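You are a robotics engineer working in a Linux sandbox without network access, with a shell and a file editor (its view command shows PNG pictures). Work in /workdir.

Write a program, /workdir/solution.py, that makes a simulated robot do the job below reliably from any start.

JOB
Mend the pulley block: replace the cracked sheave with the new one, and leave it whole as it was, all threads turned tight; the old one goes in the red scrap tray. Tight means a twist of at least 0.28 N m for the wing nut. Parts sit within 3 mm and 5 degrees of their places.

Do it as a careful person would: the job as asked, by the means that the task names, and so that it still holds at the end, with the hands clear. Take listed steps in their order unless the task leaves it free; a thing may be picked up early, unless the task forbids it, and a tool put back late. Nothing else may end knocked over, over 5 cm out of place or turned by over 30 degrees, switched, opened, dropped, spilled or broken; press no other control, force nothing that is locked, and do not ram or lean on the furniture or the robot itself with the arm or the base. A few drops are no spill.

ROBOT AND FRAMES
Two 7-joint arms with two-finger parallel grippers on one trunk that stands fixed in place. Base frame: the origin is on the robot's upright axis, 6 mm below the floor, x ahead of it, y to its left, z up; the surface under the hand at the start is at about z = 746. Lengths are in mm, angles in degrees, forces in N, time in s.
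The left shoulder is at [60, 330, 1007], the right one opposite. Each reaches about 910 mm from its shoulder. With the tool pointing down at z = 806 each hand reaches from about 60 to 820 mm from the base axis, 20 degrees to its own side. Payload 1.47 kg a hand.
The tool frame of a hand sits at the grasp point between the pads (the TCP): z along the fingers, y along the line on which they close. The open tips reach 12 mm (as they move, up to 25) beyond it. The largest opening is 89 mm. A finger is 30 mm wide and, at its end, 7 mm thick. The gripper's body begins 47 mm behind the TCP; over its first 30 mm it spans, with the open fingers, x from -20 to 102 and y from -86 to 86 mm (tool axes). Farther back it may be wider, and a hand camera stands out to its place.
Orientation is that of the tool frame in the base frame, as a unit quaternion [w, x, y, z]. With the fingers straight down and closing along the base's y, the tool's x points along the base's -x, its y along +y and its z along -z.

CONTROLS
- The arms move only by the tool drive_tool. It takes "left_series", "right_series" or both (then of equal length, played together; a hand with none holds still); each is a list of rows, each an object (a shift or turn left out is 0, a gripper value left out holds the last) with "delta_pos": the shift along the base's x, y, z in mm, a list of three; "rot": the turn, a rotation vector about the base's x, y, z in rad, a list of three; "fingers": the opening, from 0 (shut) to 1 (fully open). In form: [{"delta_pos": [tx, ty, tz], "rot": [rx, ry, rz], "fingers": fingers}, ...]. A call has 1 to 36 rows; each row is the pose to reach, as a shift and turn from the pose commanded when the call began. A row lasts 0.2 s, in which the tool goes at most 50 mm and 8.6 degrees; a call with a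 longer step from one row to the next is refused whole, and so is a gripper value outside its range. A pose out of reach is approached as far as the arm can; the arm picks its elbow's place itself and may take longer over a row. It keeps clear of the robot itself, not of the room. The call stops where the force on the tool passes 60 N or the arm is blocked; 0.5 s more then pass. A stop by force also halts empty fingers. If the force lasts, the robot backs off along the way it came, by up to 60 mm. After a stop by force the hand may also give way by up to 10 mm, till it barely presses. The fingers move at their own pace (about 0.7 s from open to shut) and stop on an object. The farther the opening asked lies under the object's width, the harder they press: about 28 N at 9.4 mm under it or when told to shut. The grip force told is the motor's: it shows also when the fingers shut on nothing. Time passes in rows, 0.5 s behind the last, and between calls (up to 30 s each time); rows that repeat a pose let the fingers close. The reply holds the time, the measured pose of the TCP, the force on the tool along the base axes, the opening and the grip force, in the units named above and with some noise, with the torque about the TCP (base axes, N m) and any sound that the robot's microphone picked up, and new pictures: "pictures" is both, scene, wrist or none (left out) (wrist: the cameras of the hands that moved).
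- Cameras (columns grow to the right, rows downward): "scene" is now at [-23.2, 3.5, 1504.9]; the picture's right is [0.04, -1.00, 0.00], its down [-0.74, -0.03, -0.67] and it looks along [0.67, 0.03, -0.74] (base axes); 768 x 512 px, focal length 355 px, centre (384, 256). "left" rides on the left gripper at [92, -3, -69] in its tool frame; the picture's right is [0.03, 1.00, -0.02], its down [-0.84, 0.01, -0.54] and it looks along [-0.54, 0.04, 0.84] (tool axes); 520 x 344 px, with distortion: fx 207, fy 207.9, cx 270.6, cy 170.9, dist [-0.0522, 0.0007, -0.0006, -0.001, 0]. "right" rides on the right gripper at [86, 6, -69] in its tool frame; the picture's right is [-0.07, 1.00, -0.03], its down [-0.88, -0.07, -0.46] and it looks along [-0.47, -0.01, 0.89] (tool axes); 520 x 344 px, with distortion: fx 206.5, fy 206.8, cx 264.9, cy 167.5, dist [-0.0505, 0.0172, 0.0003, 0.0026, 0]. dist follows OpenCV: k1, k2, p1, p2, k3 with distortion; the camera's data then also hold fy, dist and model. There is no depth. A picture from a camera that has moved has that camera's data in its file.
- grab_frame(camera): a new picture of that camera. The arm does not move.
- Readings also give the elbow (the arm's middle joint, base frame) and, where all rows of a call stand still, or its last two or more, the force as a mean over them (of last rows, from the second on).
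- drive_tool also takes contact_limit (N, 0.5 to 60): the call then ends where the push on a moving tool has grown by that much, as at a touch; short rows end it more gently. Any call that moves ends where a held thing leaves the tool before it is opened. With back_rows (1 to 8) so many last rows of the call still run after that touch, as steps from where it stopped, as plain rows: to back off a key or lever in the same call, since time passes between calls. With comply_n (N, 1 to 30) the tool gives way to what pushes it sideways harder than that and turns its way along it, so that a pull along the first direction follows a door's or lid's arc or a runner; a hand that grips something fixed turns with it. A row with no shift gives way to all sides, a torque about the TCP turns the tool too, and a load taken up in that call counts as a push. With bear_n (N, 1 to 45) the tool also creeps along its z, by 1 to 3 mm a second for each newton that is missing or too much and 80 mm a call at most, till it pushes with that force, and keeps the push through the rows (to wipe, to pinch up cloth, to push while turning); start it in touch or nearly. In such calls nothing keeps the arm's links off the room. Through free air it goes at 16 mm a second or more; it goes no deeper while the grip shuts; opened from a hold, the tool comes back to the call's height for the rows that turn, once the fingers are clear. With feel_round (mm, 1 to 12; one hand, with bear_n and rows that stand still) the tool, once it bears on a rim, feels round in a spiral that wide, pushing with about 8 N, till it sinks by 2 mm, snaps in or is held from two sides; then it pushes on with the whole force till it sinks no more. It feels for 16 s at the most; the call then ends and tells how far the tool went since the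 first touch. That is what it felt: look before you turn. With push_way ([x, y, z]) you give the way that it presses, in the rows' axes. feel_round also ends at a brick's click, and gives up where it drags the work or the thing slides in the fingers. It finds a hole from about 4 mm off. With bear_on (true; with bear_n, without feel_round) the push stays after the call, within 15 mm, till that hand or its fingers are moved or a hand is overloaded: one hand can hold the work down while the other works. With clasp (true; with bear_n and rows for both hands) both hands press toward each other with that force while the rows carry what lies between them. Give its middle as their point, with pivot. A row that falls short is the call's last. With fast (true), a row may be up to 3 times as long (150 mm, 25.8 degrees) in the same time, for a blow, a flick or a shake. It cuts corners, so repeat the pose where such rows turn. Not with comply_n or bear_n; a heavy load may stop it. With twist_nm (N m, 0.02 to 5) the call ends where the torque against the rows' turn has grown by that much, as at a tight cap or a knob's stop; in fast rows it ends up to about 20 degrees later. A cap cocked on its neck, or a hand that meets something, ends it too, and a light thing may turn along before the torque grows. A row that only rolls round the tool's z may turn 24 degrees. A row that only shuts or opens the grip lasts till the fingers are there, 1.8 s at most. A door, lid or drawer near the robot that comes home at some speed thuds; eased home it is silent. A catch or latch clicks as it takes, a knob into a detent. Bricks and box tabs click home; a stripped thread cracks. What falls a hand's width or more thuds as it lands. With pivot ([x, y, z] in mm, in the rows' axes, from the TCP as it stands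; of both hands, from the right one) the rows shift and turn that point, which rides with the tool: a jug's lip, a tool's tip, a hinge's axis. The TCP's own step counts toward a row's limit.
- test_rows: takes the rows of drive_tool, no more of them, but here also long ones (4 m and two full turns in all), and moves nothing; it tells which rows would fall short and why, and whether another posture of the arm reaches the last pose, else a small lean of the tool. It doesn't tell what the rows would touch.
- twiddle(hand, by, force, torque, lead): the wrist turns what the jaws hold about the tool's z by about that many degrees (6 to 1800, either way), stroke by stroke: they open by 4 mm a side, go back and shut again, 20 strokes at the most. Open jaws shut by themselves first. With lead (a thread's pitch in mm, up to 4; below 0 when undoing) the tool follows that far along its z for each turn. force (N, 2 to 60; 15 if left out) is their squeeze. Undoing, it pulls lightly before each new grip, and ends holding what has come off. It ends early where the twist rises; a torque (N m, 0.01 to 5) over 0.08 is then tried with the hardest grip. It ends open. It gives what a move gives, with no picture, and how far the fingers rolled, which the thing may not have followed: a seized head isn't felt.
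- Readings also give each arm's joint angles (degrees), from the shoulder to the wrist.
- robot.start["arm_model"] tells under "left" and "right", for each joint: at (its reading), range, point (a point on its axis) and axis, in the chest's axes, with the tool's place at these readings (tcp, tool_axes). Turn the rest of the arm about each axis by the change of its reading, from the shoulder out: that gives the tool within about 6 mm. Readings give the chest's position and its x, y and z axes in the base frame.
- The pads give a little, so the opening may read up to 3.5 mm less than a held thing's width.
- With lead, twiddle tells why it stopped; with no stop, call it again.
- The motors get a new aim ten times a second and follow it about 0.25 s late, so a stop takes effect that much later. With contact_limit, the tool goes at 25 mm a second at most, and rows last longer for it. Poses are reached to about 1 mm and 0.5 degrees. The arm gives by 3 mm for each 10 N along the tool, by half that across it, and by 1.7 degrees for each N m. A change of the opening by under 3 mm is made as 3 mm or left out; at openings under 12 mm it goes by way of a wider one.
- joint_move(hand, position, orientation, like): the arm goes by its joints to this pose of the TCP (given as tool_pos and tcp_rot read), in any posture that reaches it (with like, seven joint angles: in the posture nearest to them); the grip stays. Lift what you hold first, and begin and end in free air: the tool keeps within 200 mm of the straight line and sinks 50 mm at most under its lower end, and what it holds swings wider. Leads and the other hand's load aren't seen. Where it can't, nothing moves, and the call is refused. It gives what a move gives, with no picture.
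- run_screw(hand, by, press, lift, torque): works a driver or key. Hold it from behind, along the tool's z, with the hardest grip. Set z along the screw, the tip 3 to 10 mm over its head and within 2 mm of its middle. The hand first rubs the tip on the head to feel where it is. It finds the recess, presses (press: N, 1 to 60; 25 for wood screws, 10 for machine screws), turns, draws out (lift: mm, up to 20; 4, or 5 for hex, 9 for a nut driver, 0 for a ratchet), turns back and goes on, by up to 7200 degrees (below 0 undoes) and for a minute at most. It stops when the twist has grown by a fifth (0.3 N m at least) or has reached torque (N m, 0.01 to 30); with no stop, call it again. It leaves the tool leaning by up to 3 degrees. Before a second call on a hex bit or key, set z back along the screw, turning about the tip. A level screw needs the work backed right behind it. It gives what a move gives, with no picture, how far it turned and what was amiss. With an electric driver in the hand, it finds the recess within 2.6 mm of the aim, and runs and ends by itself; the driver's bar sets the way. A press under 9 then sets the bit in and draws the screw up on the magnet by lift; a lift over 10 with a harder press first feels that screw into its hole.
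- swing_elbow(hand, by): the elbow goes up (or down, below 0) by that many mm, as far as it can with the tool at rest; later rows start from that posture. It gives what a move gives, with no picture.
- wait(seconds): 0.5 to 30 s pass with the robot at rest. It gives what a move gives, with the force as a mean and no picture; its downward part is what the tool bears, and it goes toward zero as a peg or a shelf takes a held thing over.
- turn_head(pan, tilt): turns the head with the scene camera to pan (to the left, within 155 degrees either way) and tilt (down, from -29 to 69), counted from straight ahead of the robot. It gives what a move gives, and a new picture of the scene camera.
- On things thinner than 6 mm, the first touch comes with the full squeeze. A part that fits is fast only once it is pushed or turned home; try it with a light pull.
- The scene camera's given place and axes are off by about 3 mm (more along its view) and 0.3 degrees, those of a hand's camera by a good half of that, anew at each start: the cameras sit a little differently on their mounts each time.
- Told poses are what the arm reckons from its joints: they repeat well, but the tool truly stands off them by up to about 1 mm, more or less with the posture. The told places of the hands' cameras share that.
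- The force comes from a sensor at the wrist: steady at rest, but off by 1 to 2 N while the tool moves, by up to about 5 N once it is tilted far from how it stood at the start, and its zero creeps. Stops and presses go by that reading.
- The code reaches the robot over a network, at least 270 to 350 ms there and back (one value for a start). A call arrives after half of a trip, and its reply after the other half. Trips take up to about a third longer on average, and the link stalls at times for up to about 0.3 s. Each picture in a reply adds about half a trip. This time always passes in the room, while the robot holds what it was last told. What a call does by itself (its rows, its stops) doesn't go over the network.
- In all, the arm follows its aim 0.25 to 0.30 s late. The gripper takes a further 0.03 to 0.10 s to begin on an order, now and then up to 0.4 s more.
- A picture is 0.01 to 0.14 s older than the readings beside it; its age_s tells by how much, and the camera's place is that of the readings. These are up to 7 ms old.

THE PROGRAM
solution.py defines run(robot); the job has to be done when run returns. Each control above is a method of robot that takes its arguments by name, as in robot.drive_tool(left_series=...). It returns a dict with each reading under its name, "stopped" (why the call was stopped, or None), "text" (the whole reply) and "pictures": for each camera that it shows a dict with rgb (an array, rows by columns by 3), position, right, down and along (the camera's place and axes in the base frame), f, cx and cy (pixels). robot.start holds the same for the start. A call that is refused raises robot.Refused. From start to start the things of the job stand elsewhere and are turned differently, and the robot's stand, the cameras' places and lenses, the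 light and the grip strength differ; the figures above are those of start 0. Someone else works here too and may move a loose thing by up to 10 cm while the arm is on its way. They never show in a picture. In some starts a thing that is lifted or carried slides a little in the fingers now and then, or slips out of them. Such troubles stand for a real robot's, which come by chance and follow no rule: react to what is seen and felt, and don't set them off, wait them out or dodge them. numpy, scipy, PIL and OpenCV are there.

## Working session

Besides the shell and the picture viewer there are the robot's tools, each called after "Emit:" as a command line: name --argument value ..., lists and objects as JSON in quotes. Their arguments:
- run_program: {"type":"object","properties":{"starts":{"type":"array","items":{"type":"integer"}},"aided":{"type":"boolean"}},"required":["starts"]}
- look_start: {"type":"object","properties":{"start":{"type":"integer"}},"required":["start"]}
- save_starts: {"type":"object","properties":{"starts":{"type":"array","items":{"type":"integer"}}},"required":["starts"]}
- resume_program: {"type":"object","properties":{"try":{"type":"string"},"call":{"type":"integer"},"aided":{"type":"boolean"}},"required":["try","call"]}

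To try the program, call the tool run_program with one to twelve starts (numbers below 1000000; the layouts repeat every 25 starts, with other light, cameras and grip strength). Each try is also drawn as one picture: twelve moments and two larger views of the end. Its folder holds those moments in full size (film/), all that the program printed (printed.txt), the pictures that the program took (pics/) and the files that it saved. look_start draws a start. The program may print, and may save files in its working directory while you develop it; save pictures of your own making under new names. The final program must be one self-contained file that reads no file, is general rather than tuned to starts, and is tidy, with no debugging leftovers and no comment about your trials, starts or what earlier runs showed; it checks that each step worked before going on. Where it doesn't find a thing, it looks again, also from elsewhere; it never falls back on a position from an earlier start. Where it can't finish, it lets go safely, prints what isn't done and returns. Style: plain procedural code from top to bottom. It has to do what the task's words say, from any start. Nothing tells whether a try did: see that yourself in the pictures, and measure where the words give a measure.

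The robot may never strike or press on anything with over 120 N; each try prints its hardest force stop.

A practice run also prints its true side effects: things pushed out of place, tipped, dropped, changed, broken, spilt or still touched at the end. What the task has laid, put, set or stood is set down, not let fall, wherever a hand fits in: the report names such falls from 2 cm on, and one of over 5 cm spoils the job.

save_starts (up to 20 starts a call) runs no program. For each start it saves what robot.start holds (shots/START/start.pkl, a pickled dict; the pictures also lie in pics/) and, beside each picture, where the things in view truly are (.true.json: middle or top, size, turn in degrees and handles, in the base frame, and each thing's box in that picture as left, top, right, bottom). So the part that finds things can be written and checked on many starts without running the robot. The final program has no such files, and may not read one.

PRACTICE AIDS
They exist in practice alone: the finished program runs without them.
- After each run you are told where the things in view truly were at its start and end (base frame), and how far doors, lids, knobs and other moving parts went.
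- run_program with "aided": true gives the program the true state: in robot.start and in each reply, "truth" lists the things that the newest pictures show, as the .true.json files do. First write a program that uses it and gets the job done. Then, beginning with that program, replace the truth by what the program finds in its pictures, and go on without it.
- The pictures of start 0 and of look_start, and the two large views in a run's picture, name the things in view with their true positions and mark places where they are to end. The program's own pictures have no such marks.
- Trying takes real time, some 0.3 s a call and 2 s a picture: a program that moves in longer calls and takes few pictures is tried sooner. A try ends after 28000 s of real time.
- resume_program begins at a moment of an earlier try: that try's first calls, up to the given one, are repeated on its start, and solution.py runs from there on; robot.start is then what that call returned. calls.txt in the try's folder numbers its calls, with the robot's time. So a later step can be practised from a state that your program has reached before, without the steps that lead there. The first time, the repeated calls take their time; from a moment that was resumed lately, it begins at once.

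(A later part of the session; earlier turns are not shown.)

```bash
cd /workdir && sed -n 1,520p final.py
```

```text
"""Mend the pulley block: take it apart, swap the cracked sheave for the new one, and screw it together again.

A pose is [x, y, z, yaw, lean about x, lean about y] in mm and degrees. A thing's pose is that of the middle of its
foot, with its length along x; a hand's pose is that of its grasp point, with the fingers down when the lean is zero.
"""
import contextlib
import functools
import math

import cv2
import numpy as np
from scipy.spatial import ConvexHull, KDTree
from scipy.spatial.transform import Rotation

UP = np.array([0.0, 0.0, 1.0])
FINGERS_DOWN = np.diag([-1.0, 1.0, -1.0])
SIDE = {'left': 1, 'right': -1}
OTHER = {'left': 'right', 'right': 'left'}
SHOULDER = {hand: np.array([60.0, 330 * side, 1007]) for hand, side in SIDE.items()}
HOME_JOINTS = [-22, 13, 0, 92, 0, 75, -112]
MOUNT_SPREAD = np.array([2, 2, 3, 0.2, 0.2, 0.2])
OPEN = 89           # widest opening of the fingers
NUT_FREE = 53       # opening in which the fingers pass round a nut's wings
NUT_SLOT = 8        # opening that drives the wings but leaves them some play
PITCH = 1.25
TIGHT = 0.5         # N m; the job asks for 0.28 at least
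DARK = 12           # pixel value under which single frames are too grainy to use
MOST_FRAMES = 7000  # that are spent on seeing in the dark
ABOVE_STUDS = 105   # height over the table at which a part is clear of the studs
ABOVE_PARTS = 35    # and clear of what lies on the table

readings = {}       # the robot's newest readings
aims = {}           # commanded pose of each hand
gaps = {}           # commanded opening of each hand
held = {}           # what a hand holds: its name, the hand's pose on it, and its points in the hand's frame
mounts = {}         # correction of each measured hand camera
table_colours = {}  # the table's colour in each camera, where the room is dark
blocks = {}         # the block's pose as each of these hands has measured it
room = {}           # the block's pose, maps of the table, and the count of dark frames
parts = {}          # each loose thing: its kind, its seat in the block, and where, how and at what pose it lies now


class Setback(Exception):
    """A step went wrong; it may work when tried again."""


# ---------------------------------------------------------------- poses

def make_pose(point, yaw=0.0, lean=(0.0, 0.0)):
    return np.array([*point, yaw, *lean], float)


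def turn(x=0.0, y=0.0, z=0.0):
    """Rotation matrix of a rotation vector in degrees."""
    return cv2.Rodrigues(np.radians([float(x), float(y), float(z)]))[0]


def axes_of(pose):
    return turn(pose[4], pose[5]) @ turn(z=pose[3])


def pose_of(point, axes, yaw_near=0.0):
    """Pose with these axes; of the yaws that fit, the one nearest to yaw_near."""
    hinge = np.cross(UP, axes[:, 2])
    lean = hinge / max(np.linalg.norm(hinge), 1e-9) * math.degrees(math.acos(np.clip(axes[2, 2], -1, 1)))
    flat = turn(*-lean) @ axes
    return make_pose(point, nearest_yaw(math.degrees(math.atan2(flat[1, 0], flat[0, 0])), yaw_near, 360), lean[:2])


def nearest_yaw(yaw, near, period=180):
    return yaw + period * round((near - yaw) / period)


def placed(points, pose):
    """Points given in a pose's own frame, in the base frame."""
    return np.asarray(points, float) @ axes_of(pose).T + pose[:3]


def within(points, pose):
    """Points given in the base frame, in a pose's own frame."""
    return (np.asarray(points, float) - pose[:3]) @ axes_of(pose)


def lean_of(pose):
    return float(np.linalg.norm(pose[4:]))


def raised(pose, height):
    return pose + [0, 0, height, 0, 0, 0]


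def shifted(pose, offset):
    """The pose moved along its own axes."""
    return make_pose(placed(offset, pose), pose[3], pose[4:])


# ---------------------------------------------------------------- shapes: lists of convex bodies

def body(corners):
    """Convex body with its face planes and short pieces of its edges (middle, run, normals of both faces)."""
    corners = np.array(corners, float)
    hull = ConvexHull(corners)
    spacing = max(1.5, np.ptp(corners, axis=0).max() / 40)
    pieces = []
    for i, (triangle, neighbours) in enumerate(zip(hull.simplices, hull.neighbors)):
        for k, j in enumerate(neighbours):
            first, second = hull.equations[[i, j], :3]
            if j > i and first @ second < 0.9999:
                a, b = corners[np.delete(triangle, k)]
                count = max(1, round(np.linalg.norm(b - a) / spacing))
                pieces += [[a + (b - a) * (n + 0.5) / count, (b - a) / count, first, second] for n in range(count)]
    return {'corners': corners, 'planes': np.unique(hull.equations.round(6), axis=0), 'edges': np.array(pieces)}


def prism(outline, low, high):
    return body([(x, y, z) for x, y in outline for z in (low, high)])


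def box(xs, ys, zs):
    return prism([(x, y) for x in xs for y in ys], *zs)


def circle(radius, x=0.0, y=0.0, corners=24):
    return [(x + radius * math.cos(a), y + radius * math.sin(a)) for a in np.arange(corners) * 2 * math.pi / corners]


def lathed(*profile):
    return body([(x, y, z) for radius, z in profile for x, y in circle(radius, corners=36)])


def hole(radius, z, x=0.0, y=0.0):
    """A bore shows as a circle on the face around it."""
    return prism(circle(radius, x, y, 16), z - 0.05, z)


def stacked(shape, height):
    return [body(part['corners'] + height * UP) for part in shape]


def corners_of(shape):
    return np.vstack([part['corners'] for part in shape])


def points_on(shape):
    return np.vstack([corners_of(shape)] + [part['edges'][::3, 0] for part in shape])


STUD_X = 57.0
ENDS = (1, -1)
CHEEK_END = [(x, y) for x, y in circle(29, 51, corners=12) if x > 50]
CHEEK_OUTLINE = [(end * x, y) for end in ENDS for x, y in CHEEK_END]
SPACER_OUTLINE = [(x, side * y) for x, y in ((38.3, 24.3), (64.2, 24.2), (74.6, 14), (78.3, 0)) for side in ENDS]


def spacers(low):
    return [prism([(end * x, y) for x, y in SPACER_OUTLINE], low, low + 18) for end in ENDS]


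JIG = ([box((-110, 110), (-55, 55), (0, 12))]
       + [box((end * 37, end * 72), (side * 30.5, side * 45), (12, 22)) for end in ENDS for side in ENDS]
       + [box((end * 82, end * 98), (-19.5, 19.5), (12, 22)) for end in ENDS]
       + [hole(3.5, 12.5, end * 95, side * 40) for end in ENDS for side in ENDS])
HOOK_CHEEK = ([prism(CHEEK_OUTLINE, 12, 26), prism(circle(6, corners=12), 26, 89)] + spacers(26)
              + [prism(circle(4, end * STUD_X, corners=12), 44, 98) for end in ENDS])
HOOK_LINE = [(-80, 0), (-101, 0), (-116, 18), (-130, 22), (-143, 18), (-152, 5), (-150, -9), (-142, -19), (-134, -21)]
HOOK = [prism(circle(4.3, *a, 6) + circle(4.3, *b, 6), 32, 38) for a, b in zip(HOOK_LINE, HOOK_LINE[1:])]
TOP_CHEEK = ([prism(CHEEK_OUTLINE, 0, 14), hole(6.8, 0), hole(6.8, 14)]
             + [hole(4.8, z, end * STUD_X) for end in ENDS for z in (0, 14)])
MIDDLE_CHEEK = ([prism(CHEEK_OUTLINE, 0, 10), hole(6.8, 0), hole(6.8, 10)] + spacers(10)
                + [hole(4.8, z, end * STUD_X) for end in ENDS for z in (0, 28)])
SHEAVE = [lathed((26.1, 0), (17, 8)), lathed((17, 8), (26.1, 16)), hole(6.4, 0), hole(6.4, 16)]
CRACK = [(11, 0, 0), (23, 0, 0)]
WING = [(7, 1), (17.2, 7.2), (21.5, 15), (21.1, 23.2), (14, 24), (7.4, 10.7)]
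NUT = ([lathed((8.7, 0), (9.5, 10.7)), hole(4.3, 10.7)]
       + [body([(end * x, y, z) for x, z in WING for y in (-1.9, 1.9)]) for end in ENDS])
TRAY = ([box((-60, 60), (-50, 50), (0, 3.5))] + [box((-60, 60), (end * 47, end * 50), (0, 30)) for end in ENDS]
        + [box((end * 57, end * 60), (-50, 50), (0, 30)) for end in ENDS])
BLOCK_TOP = 86
SEATS = {   # the kind and the place of each part of the block, in the order in which they come off
    'hook-end nut': ('nut', [-STUD_X, 0, BLOCK_TOP]),
    'tail-end nut': ('nut', [STUD_X, 0, BLOCK_TOP]),
    'top cheek': ('top cheek', [0, 0, 72]),
    'upper sheave': ('sheave', [0, 0, 54]),
    'middle cheek': ('middle cheek', [0, 0, 44]),
    'lower sheave': ('sheave', [0, 0, 26]),
}
WHOLE_BLOCK = (JIG + HOOK_CHEEK + stacked(SHEAVE, 26) + stacked(MIDDLE_CHEEK, 44) + stacked(SHEAVE, 54)
               + stacked(TOP_CHEEK, 72))


def rest(shape, period, width=0, tips=0, contrast=0.35):
    """One way in which a thing can lie: the turn after which it looks the same (0 if it is round), its width between
    the fingers, the height for their tips, and how much warmer in colour it is than the table."""
    return {'shape': shape, 'period': period, 'width': width, 'tips': tips, 'contrast': contrast, 'toppled': None}


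def toppled(shape, axes, middle, *how):
    """The rest of a shape that is turned over by these axes, with the point at the height middle over the origin."""
    foot = -middle * axes[:, 2]
    foot[2] = -np.min(corners_of(shape) @ axes[2])
    return dict(rest([body(part['corners'] @ axes.T + foot) for part in shape], *how), toppled=(foot, axes))


RESTS = {
    'nut': [rest(NUT, 180, 4, 14.5)] + [toppled(NUT, turn(y=tilt) @ turn(z=roll), 17, 360, 42, 0)
                                        for tilt, roll in ((90, 70), (90, 110), (118, 90))],
    'sheave': [rest(SHEAVE, 0, 51, 2.5), toppled(SHEAVE, turn(x=90), 8, 180, 16, 28)],
    'top cheek': [rest(TOP_CHEEK, 180, 58, 3), toppled(TOP_CHEEK, turn(x=90), 7, 180, 14, 40)],
    'middle cheek': [rest(MIDDLE_CHEEK, 180, 58, 2.5), toppled(MIDDLE_CHEEK, turn(x=90), 5, 360, 10, 40),
                     toppled(MIDDLE_CHEEK, turn(x=180), 0, 180, 58, 14)],
    'tray': [rest(TRAY, 180, contrast=1.3)],
}


def finger_reach(gap):
    """How far the finger tips stand out beyond the grasp point; they swing on links as they close."""
    return math.sqrt(55 ** 2 - (gap / 2 - 8.9) ** 2) - 30


def gripper_shape(gap):
    """Fingers, their links and the palm, in the frame of the hand's pose."""
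    tip, pad = -finger_reach(gap), gap / 2
    finger = [(pad, tip), (pad + 7, tip), (pad, tip + 45), (pad + 16, tip + 45)]
    link = [(pad + 3, tip + 34), (pad + 18, tip + 38), (pad + 24, tip + 56), (12, 70), (66, 55), (66, 70)]
    return ([body([(x, side * y, z) for x in (-15.5, 15.5) for y, z in profile])
             for profile in (finger, link) for side in ENDS] + [box((-24, 24), (-52, 52), (45, 75))])


@functools.lru_cache(None)
def gripper_points(gap):
    """Points that mark the room which the hand takes up, with its camera and wrist."""
    camera = [(x, y, 47) for x in range(-116, -20, 12) for y in range(-28, 29, 14)]
    palm = [(x, y * (0.75 + gap / 356), 47) for x in (-20, 0, 20) for y in range(-84, 85, 12)]
    rings = ((50, 77), (60, 120), (90, 160), (125, 200), (125, 260))
    wrist = [(x, y, z) for radius, z in rings for x, y in circle(radius)]
    return np.vstack([points_on(gripper_shape(gap)), camera, palm, wrist])


# ---------------------------------------------------------------- pictures

def brightened(camera, mean):
    """The mean of many dark frames, rid of the haze that clipped grain leaves, and scaled so that the table is a grey
    of 10. Green stands in for blue, which is too faint to use."""
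    haze = max(np.percentile(cv2.GaussianBlur(mean, (0, 0), 3), 1), 0.05)
    mean = np.maximum(mean, haze)
    light = np.maximum(mean + haze * np.log2(1 - 0.5 ** (mean / haze)), 0)
    colours = cv2.GaussianBlur(light, (0, 0), 3).reshape(-1, 3)
    counts, reds = np.histogram(colours[:, 0], np.geomspace(0.4, DARK, 30))
    table = colours[np.abs(colours[:, 0] / reds[counts.argmax()] - 1.06) < 0.15]
    table_colours[camera] = np.minimum(table_colours.get(camera, DARK), np.percentile(table, 30, axis=0))
    return 10 * (light / np.maximum(table_colours[camera], 0.4))[..., [0, 1, 1]]


def expose(robot, camera):
    """A new picture; in the dark, the brightened mean of as many frames as the camera's grain calls for."""
    picture = robot.grab_frame(camera=camera)['pictures'][camera]
    if np.percentile(picture['rgb'], 40) > DARK:
        return dict(picture, dark=False)
    if room.setdefault('frames', 0) > MOST_FRAMES:
        raise Setback('it is too dark to go on looking')
    frames, needed = [picture['rgb']], 32
    while len(frames) < needed:
        frames.append(robot.grab_frame(camera=camera)['pictures'][camera]['rgb'])
        if len(frames) == 16:
            needed = np.clip(50 * np.median(np.var(frames, 0)), needed, 96)
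    room['frames'] += len(frames)
    return dict(picture, rgb=brightened(camera, np.mean(frames, 0, np.float32)), dark=True)


def warmth_of(rgb, dark):
    """How warm each pixel's colour is. In the dark, only what outshines the table or is pure red counts."""
    red, green, blue = np.moveaxis(rgb, -1, 0)
    if not dark:
        return np.log((red + 6) / (0.6 * green + 0.4 * blue + 6))
    counts = np.clip((red - np.minimum(0.5 * green + 9, 1.5 * green + 2)) / 5, 0, 1)
    warmth = counts * (0.4 + np.maximum(np.log((red + 5) / (green + 5)), 0))
    return cv2.morphologyEx(warmth, cv2.MORPH_CLOSE, np.ones((7, 7)))


def make_view(picture, mount):
    """A picture prepared for matching, with its camera corrected by mount (shift and turn in the camera's axes)."""
    left, _, right = np.linalg.svd(np.array([picture['right'], picture['down'], picture['along']], float))
    rgb = cv2.GaussianBlur(picture['rgb'].astype(np.float32), (0, 0), 0.7)
    tones = np.sqrt(rgb + 10)
    tones = np.dstack([tones.mean(2), 1.5 * (tones[..., 0] - tones[..., 1]), tones[..., 1] - tones[..., 2]])
    view = {'rgb': rgb, 'dark': picture['dark'], 'warmth': warmth_of(rgb, picture['dark']),
            'slopes': [cv2.Scharr(tones, -1, 1, 0) / 32, cv2.Scharr(tones, -1, 0, 1) / 32],
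            'place': np.array(picture['position'], float), 'axes': left @ right,
            'focus': np.array([picture['f'], picture.get('fy', picture['f'])]),
            'centre': np.array([picture['cx'], picture['cy']]), 'lens': picture.get('dist', np.zeros(5)), 'hiders': []}
    return remounted(view, mount)


def remounted(view, mount):
    return dict(view, place=view['place'] + mount[:3] @ view['axes'], axes=turn(*mount[3:]) @ view['axes'])


def project(view, points):
    """Pixels of base-frame points; far outside the picture for points that the camera cannot see."""
    ahead = (points - view['place']) @ view['axes'].T
    x, y = np.moveaxis(np.clip(ahead[..., :2] / np.maximum(ahead[..., 2:], 1e-3), -9, 9), -1, 0)
    k1, k2, p1, p2, k3 = view['lens']
    r2 = np.minimum(x * x + y * y, 3.5)
    radial = 1 + r2 * (k1 + r2 * (k2 + r2 * k3))
    bent = [x * radial + 2 * p1 * x * y + p2 * (r2 + 2 * x * x), y * radial + p1 * (r2 + 2 * y * y) + 2 * p2 * x * y]
    return np.stack(bent, -1) * view['focus'] + view['centre']


def sample(image, pixels):
    """Values of an image on a two-dimensional array of pixels."""
    return cv2.remap(image, pixels.astype(np.float32), None, cv2.INTER_LINEAR, borderMode=cv2.BORDER_REPLICATE)


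def in_picture(view, pixels):
    return np.all((pixels > 3) & (pixels < np.array(view['rgb'].shape[1::-1]) - 4), -1)


def hidden(points, eye, shape):
    """Which points have one of the shape's bodies between them and the eye."""
    result = np.zeros(len(points), bool)
    for part in shape:
        normals, offsets = part['planes'][:, :3], part['planes'][:, 3] + 0.3
        here, there = points @ normals.T + offsets, normals @ eye + offsets
        crossing = here / (here - there + 1e-9)
        enters = np.where(here > there, crossing, 0).max(1)
        result |= np.maximum(enters, 0) < np.where(here < there, crossing, 1).min(1)
    return result


def visible_edges(view, shape, pose):
    """Outlines and creases that the camera should see: points on the shape, pixels, normals, lengths in pixels."""
    points, runs, first, second = np.vstack([part['edges'] for part in shape]).transpose(1, 0, 2)
    eye = within(view['place'], pose)
    first_faces, second_faces = (np.sum((eye - points) * normal, 1) > 0 for normal in (first, second))
    shown = (first_faces != second_faces) | (first_faces & (np.sum(first * second, 1) < 0.3))
    points, runs = points[shown], runs[shown]
    pixels = project(view, placed(points, pose))
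    shown = in_picture(view, pixels) & ~hidden(points, eye, shape)
    for other, at in view['hiders']:
        shown &= ~hidden(within(placed(points, pose), at), within(view['place'], at), other)
    points, pixels = points[shown], pixels[shown]
    runs = project(view, placed(points + runs[shown], pose)) - pixels
    lengths = np.linalg.norm(runs, axis=1) + 1e-9
    return points, pixels, runs[:, ::-1] * [1, -1] / lengths[:, None], lengths


def edge_strength(view, pixels, normals, steps):
    """At these steps along each normal: the picture's slope, and from 0 to 1 how clearly an edge runs across it."""
    where = pixels[:, None] + steps[None, :, None] * normals[:, None]
    dx, dy = (sample(slope, where) for slope in view['slopes'])
    nx, ny = normals[:, 0, None, None], normals[:, 1, None, None]
    across, along = np.linalg.norm(dx * nx + dy * ny, axis=2), np.linalg.norm(dy * nx - dx * ny, axis=2)
    clear = np.maximum(across - 1.5 * along, 0)
    return across, clear / (clear + 0.12)


def fit(views, shape, pose, spread, mount_spread=np.zeros(6), widths=(4, 3, 2, 1.5, 1, 1, 1)):
    """Pull the shape's edges onto those in the pictures. The spreads say how far the pose and the camera's mount
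    may be off. Gives the pose, the mount's correction, and from 0 to 1 how well the edges are matched."""
    scale, change, match = np.concatenate([spread, mount_spread]), np.zeros(12), 0.0
    free = np.flatnonzero(scale)
    for width in widths:
        steps = np.arange(-2 * width - 0.5, 2 * width + 0.6, 0.25)
        normal, pull = np.eye(len(free)), -change[free] / scale[free]
        matched = total = 0.0
        for view in views:
            seen = remounted(view, change[6:])
            points, pixels, normals, lengths = visible_edges(seen, shape, pose + change[:6])
            if len(points) < 10:
                continue
            across, strength = edge_strength(seen, pixels, normals, steps)
            across = cv2.GaussianBlur(across, (9, 1), 2)
            crest = (across >= np.roll(across, 1, 1)) & (across > np.roll(across, -1, 1))
            merit = strength * crest * np.exp(-0.5 * (steps / width) ** 2)
            weights = merit.max(1) ** 2 * lengths / 4
            nudges = change + 0.01 * np.eye(12)[free]
            nudged = np.array([project(remounted(view, n[6:]), placed(points, pose + n[:6])) for n in nudges])
            slopes = np.sum((nudged - pixels) * normals, 2) * scale[free, None] / 0.01
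            normal += (slopes * weights) @ slopes.T
            pull += (slopes * weights) @ steps[merit.argmax(1)]
            matched, total = matched + merit.max(1) @ lengths, total + lengths.sum()
        change[free] += np.linalg.solve(normal, pull) * scale[free]
        match = matched / max(total, 1e-9)
    return pose + change[:6], change[6:], match


def paint(image, outlines, value=1):
    """Fill the convex hull of each set of pixels."""
    for pixels in outlines:
        cv2.fillConvexPoly(image, cv2.convexHull(np.round(pixels * 8).astype(np.int32)), value, cv2.LINE_8, 3)
    return image


def silhouette(view, things):
    """Mask of the picture that these shapes at these poses cover."""
    return paint(np.zeros(view['warmth'].shape, np.float32),
                 [project(view, placed(part['corners'], pose)) for shape, pose in things for part in shape])


def level_grid(centre, cells, cell):
    """Points of a level square grid, with x along its columns and y along its rows."""
    steps = np.arange(-cells, cells + 1) * cell
    return np.dstack([*np.meshgrid(steps, steps), np.zeros((len(steps),) * 2)]) + centre


def in_sight(view, pixels):
    """Which of a two-dimensional array of pixels lie in the picture and clear of the things that are known."""
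    covered = cv2.dilate(silhouette(view, view['hiders']), np.ones((3, 3)))
    return in_picture(view, pixels) & (sample(covered, pixels) < 0.5)


def search(view, shape, near, radius, yaws, contrast=0.35, count=4):
    """Likely poses of a shape that is warmer in colour than its surroundings, each with its score from 0 to 1."""
    corners = corners_of(shape)
    centre = near[:3] + UP * corners[:, 2].max() / 2
    eye = view['place'] - centre
    cell = max(np.abs(corners).max() / 40, radius / 200, 1.0)
    cells = math.ceil(2.5 * np.abs(corners).max() / cell)
    grid = level_grid(centre, math.ceil(radius / cell) + cells, cell)
    pixels = project(view, grid)
    known = in_sight(view, pixels)
    if not known.any():
        return []
    warmth = sample(view['warmth'], pixels)
    signs = known * (np.clip((warmth - np.percentile(warmth[known], 25)) / contrast, 0, 1) - 0.5).astype(np.float32)
    scores = []
    for yaw in yaws:
        spatial = [placed(part['corners'], make_pose(near[:3] - centre, yaw)) for part in shape]
        flat = [(eye + (points - eye) * eye[2] / (eye[2] - points[:, 2:]))[:, :2] / cell + cells for points in spatial]
        inside = paint(np.zeros((2 * cells + 1,) * 2, np.float32), flat)
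        around = cv2.dilate(inside, cv2.getStructuringElement(cv2.MORPH_ELLIPSE, (11, 11))) - inside
        scores.append(cv2.filter2D(signs, -1, inside / inside.sum() - around / around.sum()))
    best, best_yaw = np.max(scores, 0), np.asarray(yaws)[np.argmax(scores, 0)]
    best[np.linalg.norm(grid - centre, axis=2) > radius] = -1
    found = []
    while len(found) < count and best.max() > 0.2:
        at = np.unravel_index(best.argmax(), best.shape)
        found.append((make_pose([*grid[at][:2], near[2]], best_yaw[at]), float(best[at])))
        best[np.linalg.norm(grid - grid[at], axis=2) < 30] = -1
    return found


def search_cracks(view, near, radius):
    """The likeliest pose of a sheave from whose middle three pale cracks run outward, and its score from 0 to 1."""
    grid = level_grid(near[:3], radius + 30, 1)
    pixels = project(view, grid + 16 * UP)
    light = np.sqrt(sample(view['rgb'][..., 0], pixels) + 10)
    lines = np.clip(2 * cv2.morphologyEx(light, cv2.MORPH_TOPHAT, np.ones((7, 7))) - 0.6, 0, 1) * in_sight(view, pixels)
    rays = []
    for yaw in range(0, 360, 6):
        ray = paint(np.zeros((61, 61), np.float32), [placed(CRACK, make_pose([30, 30, 0], yaw))[:, :2]])
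        rays.append(cv2.filter2D(lines, -1, ray / ray.sum()))
    loose = np.max([np.roll(rays, step, 0) for step in (-1, 0, 1)], 0)
    stars = np.min(np.split(loose, 3), 0).max(0) - 2 * np.median(rays, 0)
    stars = cv2.GaussianBlur(stars, (0, 0), 1) * (np.linalg.norm(grid - near[:3], axis=2) <= radius)
    at = np.unravel_index(stars.argmax(), stars.shape)
    return make_pose(grid[at]), float(stars[at])


# ---------------------------------------------------------------- map of the table

MAP_CENTRE = np.array([620.0, 0.0])
MAP_CELL = 2
MAP_CELLS = 300


def map_cells(points):
    return (np.asarray(points)[..., :2] - MAP_CENTRE) / MAP_CELL + MAP_CELLS


def read_map(image, points):
    columns, rows = np.moveaxis(np.clip(np.round(map_cells(points)), 0, 2 * MAP_CELLS).astype(int), -1, 0)
    return image[rows, columns]


def disc(radius):
    return cv2.getStructuringElement(cv2.MORPH_ELLIPSE, (2 * round(radius / MAP_CELL) + 1,) * 2)


def things(but=None):
    """Shapes and poses of all that is known to lie on the table."""
    lying = [part for name, part in parts.items() if name != but and part['where'] not in ('hand', 'lost')]
    return [(JIG + HOOK_CHEEK + HOOK, room['block'])] + [(part['rest']['shape'], part['pose']) for part in lying]


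def map_table(view):
    """Note where the scene view shows bare table, and where other things stand on it."""
    pixels = project(view, level_grid([*MAP_CENTRE, room['block'][2]], MAP_CELLS, MAP_CELL))
    warmth = sample(cv2.medianBlur(view['warmth'], 5), pixels)
    known = sample(cv2.dilate(silhouette(view, things()), np.ones((9, 9))), pixels) > 0.5
    black = sample(cv2.medianBlur(view['rgb'][..., 1], 5), pixels) < 5
    table = (warmth < np.percentile(warmth, 30) + 0.2) & ~black & in_picture(view, pixels)
    patches = cv2.morphologyEx(table.astype(np.uint8), cv2.MORPH_OPEN, disc(10))
    _, labels, sizes, _ = cv2.connectedComponentsWithStats(patches)
    top = paint(np.zeros(table.shape, np.uint8), [np.argwhere(labels == 1 + sizes[1:, 4].argmax())[:, ::-1]])
    others = cv2.morphologyEx(top * ~table * ~known, cv2.MORPH_OPEN, disc(28))
    room['others'], room['bare'] = others, top * (others == 0)


def height_map(but=None):
    """Height of the highest thing over each cell; things that are no part of the job count as tall."""
    image = room['block'][2] + 150 * room['others'].astype(np.float32)
    bodies = [placed(part['corners'], pose) for shape, pose in things(but) for part in shape]
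    for corners in sorted(bodies, key=lambda corners: corners[:, 2].max()):
        paint(image, [map_cells(corners)], corners[:, 2].max())
    return image


def headroom(heights, points, pose):
    """How far these points, which ride with the pose, stay above the map."""
    points = placed(points, pose)
    return float(np.min(points[:, 2] - read_map(heights, points)))


def widened_maps(but=None):
    """The height map with ever wider margins round all things."""
    heights = height_map(but)
    return [cv2.dilate(heights, disc(margin)) for margin in (2, 6, 12, 20)]
```

```bash
cd /workdir && sed -n 520,1030p final.py
```

```text
def crowding(maps, points, pose):
    """A cost for how close these points come to other things."""
    overlaps = np.array([max(0.0, -headroom(heights, points, pose)) for heights in maps])
    return (overlaps > 0) @ [400, 90, 40, 20] + 10 * overlaps[0]


# ---------------------------------------------------------------- parts that have fallen on other things

def clues(view, centre):
    """Where a view shows something other than table and, in eight directions, edges that no known thing explains."""
    unexplained = np.ones(view['warmth'].shape, np.float32)
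    for shape, pose in view['hiders']:
        _, pixels, normals, lengths = visible_edges(view, shape, pose)
        halves = normals[:, ::-1] * [1, -1] * lengths[:, None] / 2
        strokes = np.round(np.stack([pixels - halves, pixels + halves], 1)).astype(np.int32)
        cv2.polylines(unexplained, strokes, False, 0, 3)
    dx, dy = view['slopes']
    across = [np.linalg.norm(dy * math.cos(a) - dx * math.sin(a), axis=2) for a in np.arange(8) * math.pi / 8]
    clear = [np.maximum(across[i] - 1.5 * across[i - 4], 0) * unexplained for i in range(8)]
    table = np.percentile(sample(view['warmth'], project(view, level_grid(centre, 20, 10))), 20)
    return {'edges': [image / (image + 0.3) for image in clear], 'filled': view['warmth'] > table + 0.25}


def agreement(views, shape, places, axes, blur):
    """From 0 to 1, how well the shape at each of many poses fits the views' clues, give or take blur pixels."""
    pieces = np.vstack([np.hstack([part['edges'], 0.7 * part['edges'][:, :1] + 0.3 * part['corners'].mean(0)])
                        for part in shape])
    pieces = pieces[np.sum(pieces[:, 2] * pieces[:, 3], 1) < 0.3]
    lengths = np.cumsum(np.linalg.norm(pieces[:, 1], axis=1))
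    pieces = pieces[np.searchsorted(lengths, np.linspace(0, lengths[-1], 100, endpoint=False))]
    middles, runs, first, second, inner = pieces.transpose(1, 0, 2)
    points = [local @ axes.transpose(0, 2, 1) + places[:, None] for local in (middles, middles + runs, inner[::4])]
    scores = []
    for view in views:
        edges = np.array([cv2.GaussianBlur(cv2.dilate(image, np.ones((blur, blur))), (0, 0), blur / 2)
                          for image in view['edges']])
        pixels, ends, insides = (project(view, spatial) for spatial in points)
        directions = np.round(np.arctan2(*(ends - pixels).T[::-1]) * 8 / math.pi).astype(int) % 8
        last = np.array(edges.shape[:0:-1]) - 1
        cells, inner_cells = (tuple(np.clip(p + 0.5, 0, last).astype(int).T[::-1]) for p in (pixels, insides))
        eyes = np.einsum('ni,nij->jn', view['place'] - places, axes)
        shown = np.any([normals @ eyes > np.sum(normals * middles, 1)[:, None] for normals in (first, second)], 0)
        outlined = np.sum(edges[(directions, *cells)] * shown, 0) / (shown.sum(0) + 1)
        scores.append(outlined * view['filled'][inner_cells].mean(0) ** 2)
    return np.mean(scores, 0)


def dropped(shape, trials, heights):
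    """Places and axes of the shape when it is lowered onto the height map at each of many poses."""
    angles = np.radians(trials[:, [4, 5, 3]])
    axes = (Rotation.from_rotvec(angles * [1, 1, 0]) * Rotation.from_rotvec(angles * UP)).as_matrix()
    points = points_on(shape)
    points = np.vstack([points, points * [1, 0.4, 1]])
    points = points[np.unique(np.round(points / (np.ptp(points) / 14)), axis=0, return_index=True)[1]]
    spatial = points @ axes.transpose(0, 2, 1) + trials[:, None, :3]
    return trials[:, :3] + np.max(read_map(heights, spatial) - spatial[..., 2], 1)[:, None] * UP, axes


def likely_falls(views, way, centre, radius, heights):
    """Poses on top of the height map that fit the views best: scatter many, and scatter again round the best ones."""
    dice, shape = np.random.default_rng(0), way['shape']
    spots = level_grid(centre, radius // 2, 2).reshape(-1, 3)
    spots[:, 2] = read_map(heights, spots) + np.ptp(corners_of(shape)[:, 2]) / 2
    filled = sum(sample(view['filled'].astype(np.float32), project(view, spots)[None])[0] for view in views)
    trials = np.zeros((20000, 6))
    trials[:, :3] = dice.choice(spots[filled >= min(filled.max(), len(views) - 0.5)], len(trials))
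    trials[:, 3] = dice.uniform(0, 360, len(trials))
    trials[:, 4:] = dice.normal(0, 1, (len(trials), 2)) * dice.choice([0, 10, 25], (len(trials), 1))
    for blur, keep, copies in ((7, 150, 40), (5, 80, 50), (5, 40, 60), (3, 20, 80), (3, 6, 0)):
        trials = trials[np.linalg.norm(trials[:, 4:], axis=1) < 55]
        trials[:, :3], axes = dropped(shape, trials, heights)
        trials = trials[np.argsort(-agreement(views, shape, trials[:, :3], axes, blur))]
        kinds = np.round(np.column_stack([trials[:, :2] / 12, trials[:, 3] % max(way['period'], 1) / 30]))
        trials = trials[np.sort(np.unique(kinds, axis=0, return_index=True)[1])[:keep]]
        scatter = dice.normal(0, blur / 2, (len(trials) * copies, 6)) * [1, 1, 0, 1.5, 2, 2]
        trials = np.vstack([trials, np.repeat(trials, copies, 0) + scatter * dice.uniform(0.2, 1.3, (len(scatter), 1))])
    return trials


# ---------------------------------------------------------------- arms

def measured_pose(hand):
    w, x, y, z = readings[hand + '_tcp_rot']
    axes = Rotation.from_quat([x, y, z, w]).as_matrix() @ FINGERS_DOWN
    return pose_of(readings[hand + '_tool_pos'], axes, SIDE[hand] * (readings[hand + '_joint angles'][6] + 160))


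def spare_reach(hand, pose):
    """How much farther the arm could stretch at this pose."""
    axis = axes_of(pose)[:, 2]
    wrist = pose[:3] + 247 * axis - SHOULDER[hand]
    along = wrist @ axis
    return 648.8 - math.hypot(np.linalg.norm(wrist - along * axis) - 76, along)


def nearer_hand(point):
    return max(SIDE, key=lambda hand: spare_reach(hand, make_pose(point[:3])))


def reaching(hand, pose, rise=0):
    """The pose, leaned about the finger pads as much as the arm needs to reach it and to rise from it."""
    pads = shifted(pose, -18 * UP)
    outward = pose[:2] - SHOULDER[hand][:2]
    hinge = np.array([0, 0, 0, 0, outward[1], -outward[0]]) / np.linalg.norm(outward)
    angle = 0.0
    while angle < 45 and (spare := spare_reach(hand, raised(pose, rise))) < 3:
        angle += min(3.5 - spare, 25) / 5
        pose = shifted(pads + angle * hinge, 18 * UP)
    return pose


def middle_yaw(hand, point):
    """The yaw at the middle of the wrist's range over this point; it turns about 135 degrees either way."""
    x, y = point[:2] - SHOULDER[hand][:2]
    return math.degrees(math.atan2(y, x)) + 158 * SIDE[hand]


def line(start, end, gap, step=45, roll=22.5):
    """Waypoints (pose and opening) from one pose to another, each within a row's limits of the last."""
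    change = end - start
    degrees = roll if np.abs(np.delete(change, 3)).max() < 2 else 7.5
    count = max(1, math.ceil(max(np.linalg.norm(change[:3]) / step, np.linalg.norm(change[3:]) / degrees) - 1e-6))
    return [(start + change * (i + 1) / count, gap) for i in range(count)]


def play(robot, hand, way, **options):
    """Drive a hand through waypoints. Tells whether a stop set in the options ended it; any other is a setback."""
    for first in range(0, len(way), 36):
        chunk, back = way[first:first + 36], axes_of(aims[hand]).T
        rows = [{'delta_pos': (pose[:3] - aims[hand][:3]).tolist(), 'fingers': min(1.0, gap / OPEN),
                 'rot': Rotation.from_matrix(axes_of(pose) @ back).as_rotvec().tolist()} for pose, gap in chunk]
        reply = robot.drive_tool(**{hand + '_series': rows}, **options)
        readings.update(reply)
        aims[hand], gaps[hand] = chunk[-1]
        stop, short = reply['stopped'] or '', 'out of reach' in reply['text']
        if stop or short:
            aims[hand] = measured_pose(hand)
        if hand in held and ('left the tool' in stop or reply[hand + '_finger_gap'] < 0.5 * held[hand]['width']):
            release(hand, 'lost')
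            raise Setback('it slipped out of the fingers')
        if 'left the tool' in stop and not options:
            return play(robot, hand, line(aims[hand], *way[-1]))
        if short and 'bear_n' not in options and np.abs(aims[hand] - chunk[-1][0]).max() > 3:
            raise Setback(f'the {hand} arm fell short')
        if stop and not options:
            raise Setback(f'the {hand} arm was stopped: {stop}')
        if stop:
            return True
    return False


def move(robot, hand, pose, gap=None, step=45, **options):
    return play(robot, hand, line(aims[hand], pose, gaps[hand] if gap is None else gap, step), **options)


def set_gap(robot, hand, gap):
    move(robot, hand, aims[hand], gap)


def lower(robot, hand, z, limit=6, step=3):
    """Go straight down to this height, or to a touch; tells whether there was one."""
    return move(robot, hand, raised(aims[hand], z - aims[hand][2]), step=step, contact_limit=limit)


def feel_round(robot, hand, push, radius):
    """Rub the held part round on what it rests on, until its hole finds the pin."""
    play(robot, hand, [(aims[hand], 0)] * 3, bear_n=push, feel_round=radius)
    aims[hand] = measured_pose(hand)


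def weigh(robot, hand, rise=0):
    """The downward pull on the hand after it has risen this far."""
    top = raised(aims[hand], rise)
    play(robot, hand, line(aims[hand], top, gaps[hand], 8) + [(top, gaps[hand])] * 3)
    return -readings[hand + '_force'][2]


def hand_points(hand, gap):
    """Points that mark the room which the hand and its load take up."""
    if hand in held:
        return np.vstack([gripper_points(max(gap, held[hand]['width'])), held[hand]['points']])
    return gripper_points(gap)


def travel(robot, hand, goal, gap=None):
    """Go to a pose: straight up, across just high enough to clear what is on the map, and straight down."""
    gap = gaps[hand] if gap is None else gap
    start = aims[hand]
    route = [start] + [pose for pose, _ in line(start, goal, gap, 20, 8)]
    points, heights = hand_points(hand, gap), cv2.dilate(height_map(), disc(16))
    needed = np.array([pose[2] + 10 - headroom(heights, points, reaching(hand, pose)) for pose in route])
    needed = np.maximum(needed, min(start[2], goal[2]))
    needed[[0, -1]] = np.maximum(needed[[0, -1]], [start[2], goal[2]])
    needed = np.minimum(np.maximum.accumulate(needed), np.maximum.accumulate(needed[::-1])[::-1])
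    order = np.arange(len(route))
    levels = np.max(needed - 25 * np.abs(order[:, None] - order), 1)
    way, last = [], start
    for i, pose in enumerate([raised(pose, z - pose[2]) for pose, z in zip(route, levels)] + [goal]):
        pose = reaching(hand, pose)
        if np.abs(pose - last).max() > 0.05 or i == len(route):
            way, last = way + line(last, pose, gap if i else gaps[hand]), pose
    play(robot, hand, way)


def wound_up(hand, limit):
    """Whether the shoulder's two upright joints have turned against each other, toward their ends."""
    return np.abs(np.subtract(readings[hand + '_joint angles'], HOME_JOINTS)[[0, 2]]).min() > limit


def cramped(hand):
    """Whether a joint is near its end, or the forearm has rolled over."""
    angles = np.array(readings[hand + '_joint angles'])
    return np.abs(angles[:, None] - readings['arm_model'][hand]['range']).min() < 5 or abs(angles[4]) > 130


def home_pose(hand):
    return make_pose([570, 540 * SIDE[hand], 1020], 90 * SIDE[hand])


def unwind(robot, hand):
    """Go home by the joints, into the usual posture."""
    home = home_pose(hand)
    x, y, z, w = Rotation.from_matrix(axes_of(home) @ FINGERS_DOWN).as_quat().tolist()
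    readings.update(robot.joint_move(hand=hand, position=home[:3].tolist(), orientation=[w, x, y, z], like=HOME_JOINTS))
    aims[hand] = measured_pose(hand)


def go_home(robot, hand):
    """Take a hand to its own side, out of the other arm's way and the scene camera's view."""
    if np.abs(aims[hand] - home_pose(hand)).max() > 5:
        (travel if 'others' in room else move)(robot, hand, home_pose(hand), OPEN)
    if wound_up(hand, 45) or cramped(hand):
        unwind(robot, hand)


def hold(hand, name, tare):
    """Note that the hand has taken this part; tare is the downward pull that it felt without it."""
    part, grasp = parts[name], aims[hand]
    held[hand] = {'name': name, 'tare': tare, 'width': readings[hand + '_finger_gap'],
                  'grasp': pose_of(within(grasp[:3], part['pose']), axes_of(part['pose']).T @ axes_of(grasp)),
                  'points': within(placed(points_on(part['rest']['shape']), part['pose']), grasp),
                  'foot': within(part['pose'][:3], grasp)}
    part['where'] = 'hand'


def release(hand, where):
    """Note that the hand's part has left it here."""
    load = held.pop(hand)
    x, y, z = placed(load['foot'], aims[hand])
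    z = z if where in ('block', 'tray') else room['block'][2]
    parts[load['name']].update(where=where, pose=make_pose([x, y, z], aims[hand][3] - load['grasp'][3]))


def look(robot, camera):
    """A new view, with a note of what the hand and its load hide in it."""
    view = make_view(expose(robot, camera), mounts.get(camera, np.zeros(6)))
    if camera in SIDE:
        view['hiders'] = [(gripper_shape(readings[camera + '_finger_gap']), measured_pose(camera))]
    if camera in held:
        view['hiders'].append(([body(held[camera]['points'])], measured_pose(camera)))
    return dict(view, camera=camera)


# ---------------------------------------------------------------- finding things

def best_fit(view, shape, guesses, spread):
    """Of some scored guesses, the fitted pose that agrees best with the view, and its merit from 0 to 1."""
    fits = [(fit([view], shape, guess, spread), score) for guess, score in guesses]
    return max([(pose, match * score) for (pose, _, match), score in fits], key=lambda f: f[1], default=(None, 0.0))


def find_block(robot):
    """The block's rough pose, with the hook at its negative end, and the scene view that shows it."""
    for pan, tilt in ((0, 50), (20, 45), (-20, 45), (0, 60)):
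        robot.turn_head(pan=pan, tilt=tilt)
        view = look(robot, 'scene')
        guesses = search(view, WHOLE_BLOCK, make_pose([*MAP_CENTRE, 742]), 450, np.arange(-180, 0, 6), count=12)
        pose, merit = best_fit(view, WHOLE_BLOCK, guesses, [8, 8, 0, 6, 0, 0])
        if merit > 0.14:
            around, both_ways = dict(view, hiders=[(WHOLE_BLOCK, pose)]), (pose, pose + [0, 0, 0, 180, 0, 0])
            hooks = [fit([around], HOOK, way, [2, 2, 0, 0, 0, 0], widths=(1.5, 1, 1))[2] for way in both_ways]
            return both_ways[np.argmax(hooks)], view
    raise Setback('the pulley block was not found')


def sight_block(view, rough):
    """The block's pose in one close view; its height is only known roughly."""
    yaws = rough[3] + np.arange(-8, 9, 2)
    guesses = [guess for height in (-12, -6, 0, 6, 12)
               for guess in search(view, WHOLE_BLOCK, raised(rough, height), 45, yaws, count=1)]
    return best_fit(view, WHOLE_BLOCK, guesses, [5, 5, 5, 3, 0, 0])


def measure_block(robot, hand):
    """Measure the block and the hand camera's mount together: three views round the block, and a touch on its top."""
    rough = room['block']
    corner = max(([15 * end, 19 * side, BLOCK_TOP] for end in ENDS for side in ENDS),
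                 key=lambda point: spare_reach(hand, make_pose(placed(point, rough))))
    over = placed(corner, rough) + 95 * UP
    views = []
    for roll in (-90, 0, 90):
        move(robot, hand, reaching(hand, make_pose(over, middle_yaw(hand, over) + roll * SIDE[hand])), OPEN)
        views.append(look(robot, hand))
    sightings = [pose for pose, merit in (sight_block(view, rough) for view in views) if merit > 0.3] or [rough]
    starts = sightings + [np.mean(sightings, 0)]
    pose, mount, match = max((fit(views, WHOLE_BLOCK, start, [5, 5, 5, 3, 0, 0], MOUNT_SPREAD,
                                  (6, 5, 4, 4, 3, 3, 2, 2, 1.5, 1, 1, 1)) for start in starts), key=lambda f: f[2])
    if match < 0.4:
        raise Setback('the pulley block could not be measured')
    top = placed(corner, pose)
    probe = reaching(hand, make_pose(top + finger_reach(0) * UP, nearest_yaw(pose[3], middle_yaw(hand, top))), 20)
    move(robot, hand, reaching(hand, raised(probe, 60)), 0)
    move(robot, hand, raised(probe, 14))
    touched = lower(robot, hand, probe[2] - 12, limit=3, step=1)
    error = placed(corners_of(gripper_shape(0)), measured_pose(hand))[:, 2].min() - top[2]
    move(robot, hand, reaching(hand, raised(probe, 60)))
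    if not touched or error > 10:
        raise Setback('the top of the block was not felt where it was seen')
    mount[:3] += np.mean([view['axes'] @ UP for view in views], 0) * error
    blocks[hand], mounts[hand] = raised(pose, error), mount


def seat_pose(name, camera=None):
    return shifted(blocks.get(camera, room['block']), parts[name]['seat'])


def block_hand(name):
    """The hand that works at this part's seat."""
    return max(blocks, key=lambda hand: spare_reach(hand, make_pose(seat_pose(name)[:3])))


def tone(view, points):
    """How bright and warm the colour is at these points."""
    return float(np.median(sample(view['warmth'] + np.log(view['rgb'][..., 0] + 1), project(view, points)[None])))


def looks_cracked(view, pose):
    """Whether a sheave in the block is dark beside the wooden spacers, as only the cracked one is."""
    wood = [(end * x, y, 18) for end in ENDS for x in (44, 50, 64) for y in (-16, -10, 10, 16)]
    face = [(x, y, 16) for radius in (14, 20) for x, y in circle(radius)]
    return tone(view, placed(face, pose)) < tone(view, placed(wood, pose)) - 0.7


def spot_on_block(views, name):
    """The part's pose at some height on its stud or on the axle, and how well the views agree."""
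    part, seat = parts[name], seat_pose(name, views[0]['camera'])
    if part['kind'] == 'nut':
        guesses = [seat + [0, 0, height, yaw, 0, 0] for height in (0, 4, 8) for yaw in range(-90, 90, 15)]
        spread = [0.5, 0.5, 2, 10, 0, 0]
    else:
        guesses, spread = [raised(seat, height) for height in range(0, 100 - part['seat'][2], 4)], [1, 1, 1, 0, 0, 0]
    fits = [fit(views, RESTS[part['kind']][0]['shape'], guess, spread, widths=(2, 1.5, 1, 1))[::2] for guess in guesses]
    return max(fits, key=lambda f: f[1])


def is_twin(name, pose):
    """Whether another part of the same kind is known to lie at this pose."""
    return any(other != name and part['kind'] == parts[name]['kind'] and part['where'] not in ('hand', 'lost')
               and np.linalg.norm((part['pose'] - pose)[:3]) < 14 for other, part in parts.items())


def note_place(part, where, way, pose):
    """Note how a part was seen to lie; of the yaws that look alike, keep the one nearest to its last."""
    pose[3] = nearest_yaw(pose[3], part['pose'][3], way['period'] or 360)
    part.update(where=where, rest=way, pose=pose)


def spot_by_cracks(view, name, near, radius):
    """Look for the old sheave in its seat, in the tray and on the table by its cracks, which show even in the dark."""
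    clear_view = dict(view, hiders=view['hiders'] + things(name))
    places = {'block': search_cracks(view, seat_pose(name, view['camera']), 2),
              'tray': search_cracks(view, raised(parts['tray']['pose'], 3.5), 40),
              'table': search_cracks(clear_view, near, radius)}
    for where, (pose, score) in places.items():
        if (score > 0.55 and read_map(room['bare'], pose)) if where == 'table' else score > 0.35:
            note_place(parts[name], where, RESTS['sheave'][0], pose)
            return True
    return False


def spot(view, name, near, radius):
    """Look for a part in its seat or flat on the table, and note where and how it lies. Tells whether it was seen."""
    part, near = parts[name], make_pose([*near[:2], blocks.get(view['camera'], room['block'])[2]])
    if part['cracked'] and view['dark']:
        return spot_by_cracks(view, name, near, radius)
    view = dict(view, hiders=view['hiders'] + things(name))
    if part['where'] == 'block':
        part['pose'], match = spot_on_block([view], name)
        return match > (0.31 if part['kind'] == 'nut' or view['dark'] else 0.38)
    found, faint = [], 0.6 if name == 'tray' and view['dark'] else 1
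    for way in RESTS[part['kind']]:
        yaws = np.arange(0, max(way['period'], 1), 10)
        for guess, score in search(view, way['shape'], near, radius, yaws, way['contrast']):
            pose, _, match = fit([view], way['shape'], guess, [4, 4, 0, 6 if way['period'] else 0, 0, 0])
            if match > 0.38 * faint and match * score > 0.2 * faint and not is_twin(name, pose):
                found.append((match * score - np.linalg.norm(pose[:2] - near[:2]) / 2000, way, pose))
    if found:
        _, way, pose = max(found, key=lambda f: f[0])
        note_place(part, 'table', way, pose)
    return bool(found)


def spot_fallen(views, name, near, radius):
    """Look for a part that may lie askew or on other things, in several views. Tells whether it was seen."""
    part, hand, heights = parts[name], views[0]['camera'], height_map(name)
    centre = np.append(near[:2], blocks.get(hand, room['block'])[2])
    views = [dict(view, hiders=view['hiders'] + things(name)) for view in views]
    views = [dict(view, **clues(view, centre)) for view in views]
    ways, mount_spread = RESTS[part['kind']], MOUNT_SPREAD * (0.2 if hand in mounts else 1)
    guesses = [(way, guess) for way in ways for guess in likely_falls(views, way, centre, radius, heights)]
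    if part['seat'] is not None:
        guesses.append((ways[0], spot_on_block(views, name)[0]))
    found = []
    for way, guess in guesses:
        pose, _, match = fit(views, way['shape'], guess, [3, 3, 3, 6, 6, 6], mount_spread)
        merit = match * agreement(views, way['shape'], pose[None, :3], axes_of(pose)[None], 3)[0]
        if match > 0.4 and merit > 0.12 and lean_of(pose) < 58 and not is_twin(name, pose):
            found.append((merit * (1 - lean_of(pose) / 500), way, pose))
    if not found:
        return False
    _, way, pose = max(found, key=lambda f: f[0])
    rise = placed(corners_of(way['shape']), pose)[:, 2].max() - corners_of(way['shape'])[:, 2].max() - centre[2]
    over_seat = part['seat'] is not None and np.all(np.abs(pose - seat_pose(name, hand))[[0, 1, 4, 5]] < [3, 3, 9, 9])
    if over_seat and way is ways[0]:
        where = 'block'
    elif part['kind'] == 'sheave' and in_tray(pose) and rise < 9:
        where = 'tray'
    else:
        where = 'table' if rise < 6.5 or name == 'tray' else 'askew'
    note_place(part, where, way, pose)
    return True


def in_tray(pose):
    return bool(np.all(np.abs(within(pose[:3], parts['tray']['pose'])[:2]) < [36, 26]))


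def look_round(robot, name, point, radius):
    """Look for a part from three sides of a point on the table."""
    hand = max(SIDE, key=lambda hand: min(spare_reach(hand, make_pose([*point[:2], 800])), 0) + 20 * (hand in mounts)
               - np.linalg.norm(aims[hand][:2] - point[:2]) / 100)
    go_home(robot, OTHER[hand])
    middle, views = middle_yaw(hand, point), []
    for roll in np.array([-110, 0, 110]) * (1 if aims[hand][3] < middle else -1):
        travel(robot, hand, make_pose([*point[:2], room['block'][2] + 165], middle + roll), OPEN)
        views.append(look(robot, hand))
    shows_outline = not (parts[name]['cracked'] and views[0]['dark'])
    if shows_outline and spot_fallen(views, name, point, radius):
        return True
    return any(spot(view, name, point, 2 * radius) for view in views)


def hunt(robot, name):
    """Find a lost part: round its last place, then with the scene camera, then all round the block."""
    part = parts[name]
    if look_round(robot, name, part['pose'], 110):
        return
    for hand in SIDE:
        go_home(robot, hand)
    last, places = part['pose'], list(placed([(0, -130, 0), (-120, 0, 0), (120, 0, 0), (0, 50, 0)], room['block']))
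    if spot(look(robot, 'scene'), name, MAP_CENTRE, 560):
        places.insert(0, part['pose'])
        part.update(where='lost', pose=last)
    if not any(look_round(robot, name, point, 130) for point in places):
        raise Setback('it was not found')


def new_part(kind, seat, where, pose):
    return {'kind': kind, 'seat': seat, 'where': where, 'rest': RESTS[kind][0], 'pose': pose, 'failed': [],
            'cracked': False}


def survey(robot):
    """Find and measure the block, find the tray and the new sheave, and map the table."""
    for hand in SIDE:
        go_home(robot, hand)
    room['block'], scene = find_block(robot)
    needed = {nearer_hand(placed([end * STUD_X, 0, 0], room['block'])) for end in ENDS}
    for hand in sorted(needed, key=lambda hand: spare_reach(hand, room['block'])):
        go_home(robot, OTHER[hand])
        mounts.pop(hand, None)
        measure_block(robot, hand)
        room['block'] = blocks[hand]
    for name, (kind, seat) in SEATS.items():
        parts[name] = new_part(kind, seat, 'block', shifted(room['block'], seat))
    for name, kind in (('tray', 'tray'), ('new sheave', 'sheave')):
        parts[name] = new_part(kind, None, 'lost', room['block'])
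        spot(scene, name, MAP_CENTRE, 560)
    map_table(scene)
    for name in ('tray', 'new sheave'):
        if parts[name]['where'] == 'lost':
            hunt(robot, name)
    return True


# ---------------------------------------------------------------- picking up and setting down

def grasp_height(way):
    return way['tips'] + finger_reach(way['width'])


def seat_yaw(hand, seat):
    return nearest_yaw(seat[3], middle_yaw(hand, seat) - 30 * SIDE[hand])


def seat_grasp(hand, name):
    """Hand pose for holding a part in its seat, leaned if need be so that it can go straight up from there."""
    seat, way = seat_pose(name, hand), RESTS[parts[name]['kind']][0]
    pose = make_pose(seat[:3] + grasp_height(way) * UP, seat_yaw(hand, seat))
    return reaching(hand, pose, ABOVE_STUDS - parts[name]['seat'][2])
```

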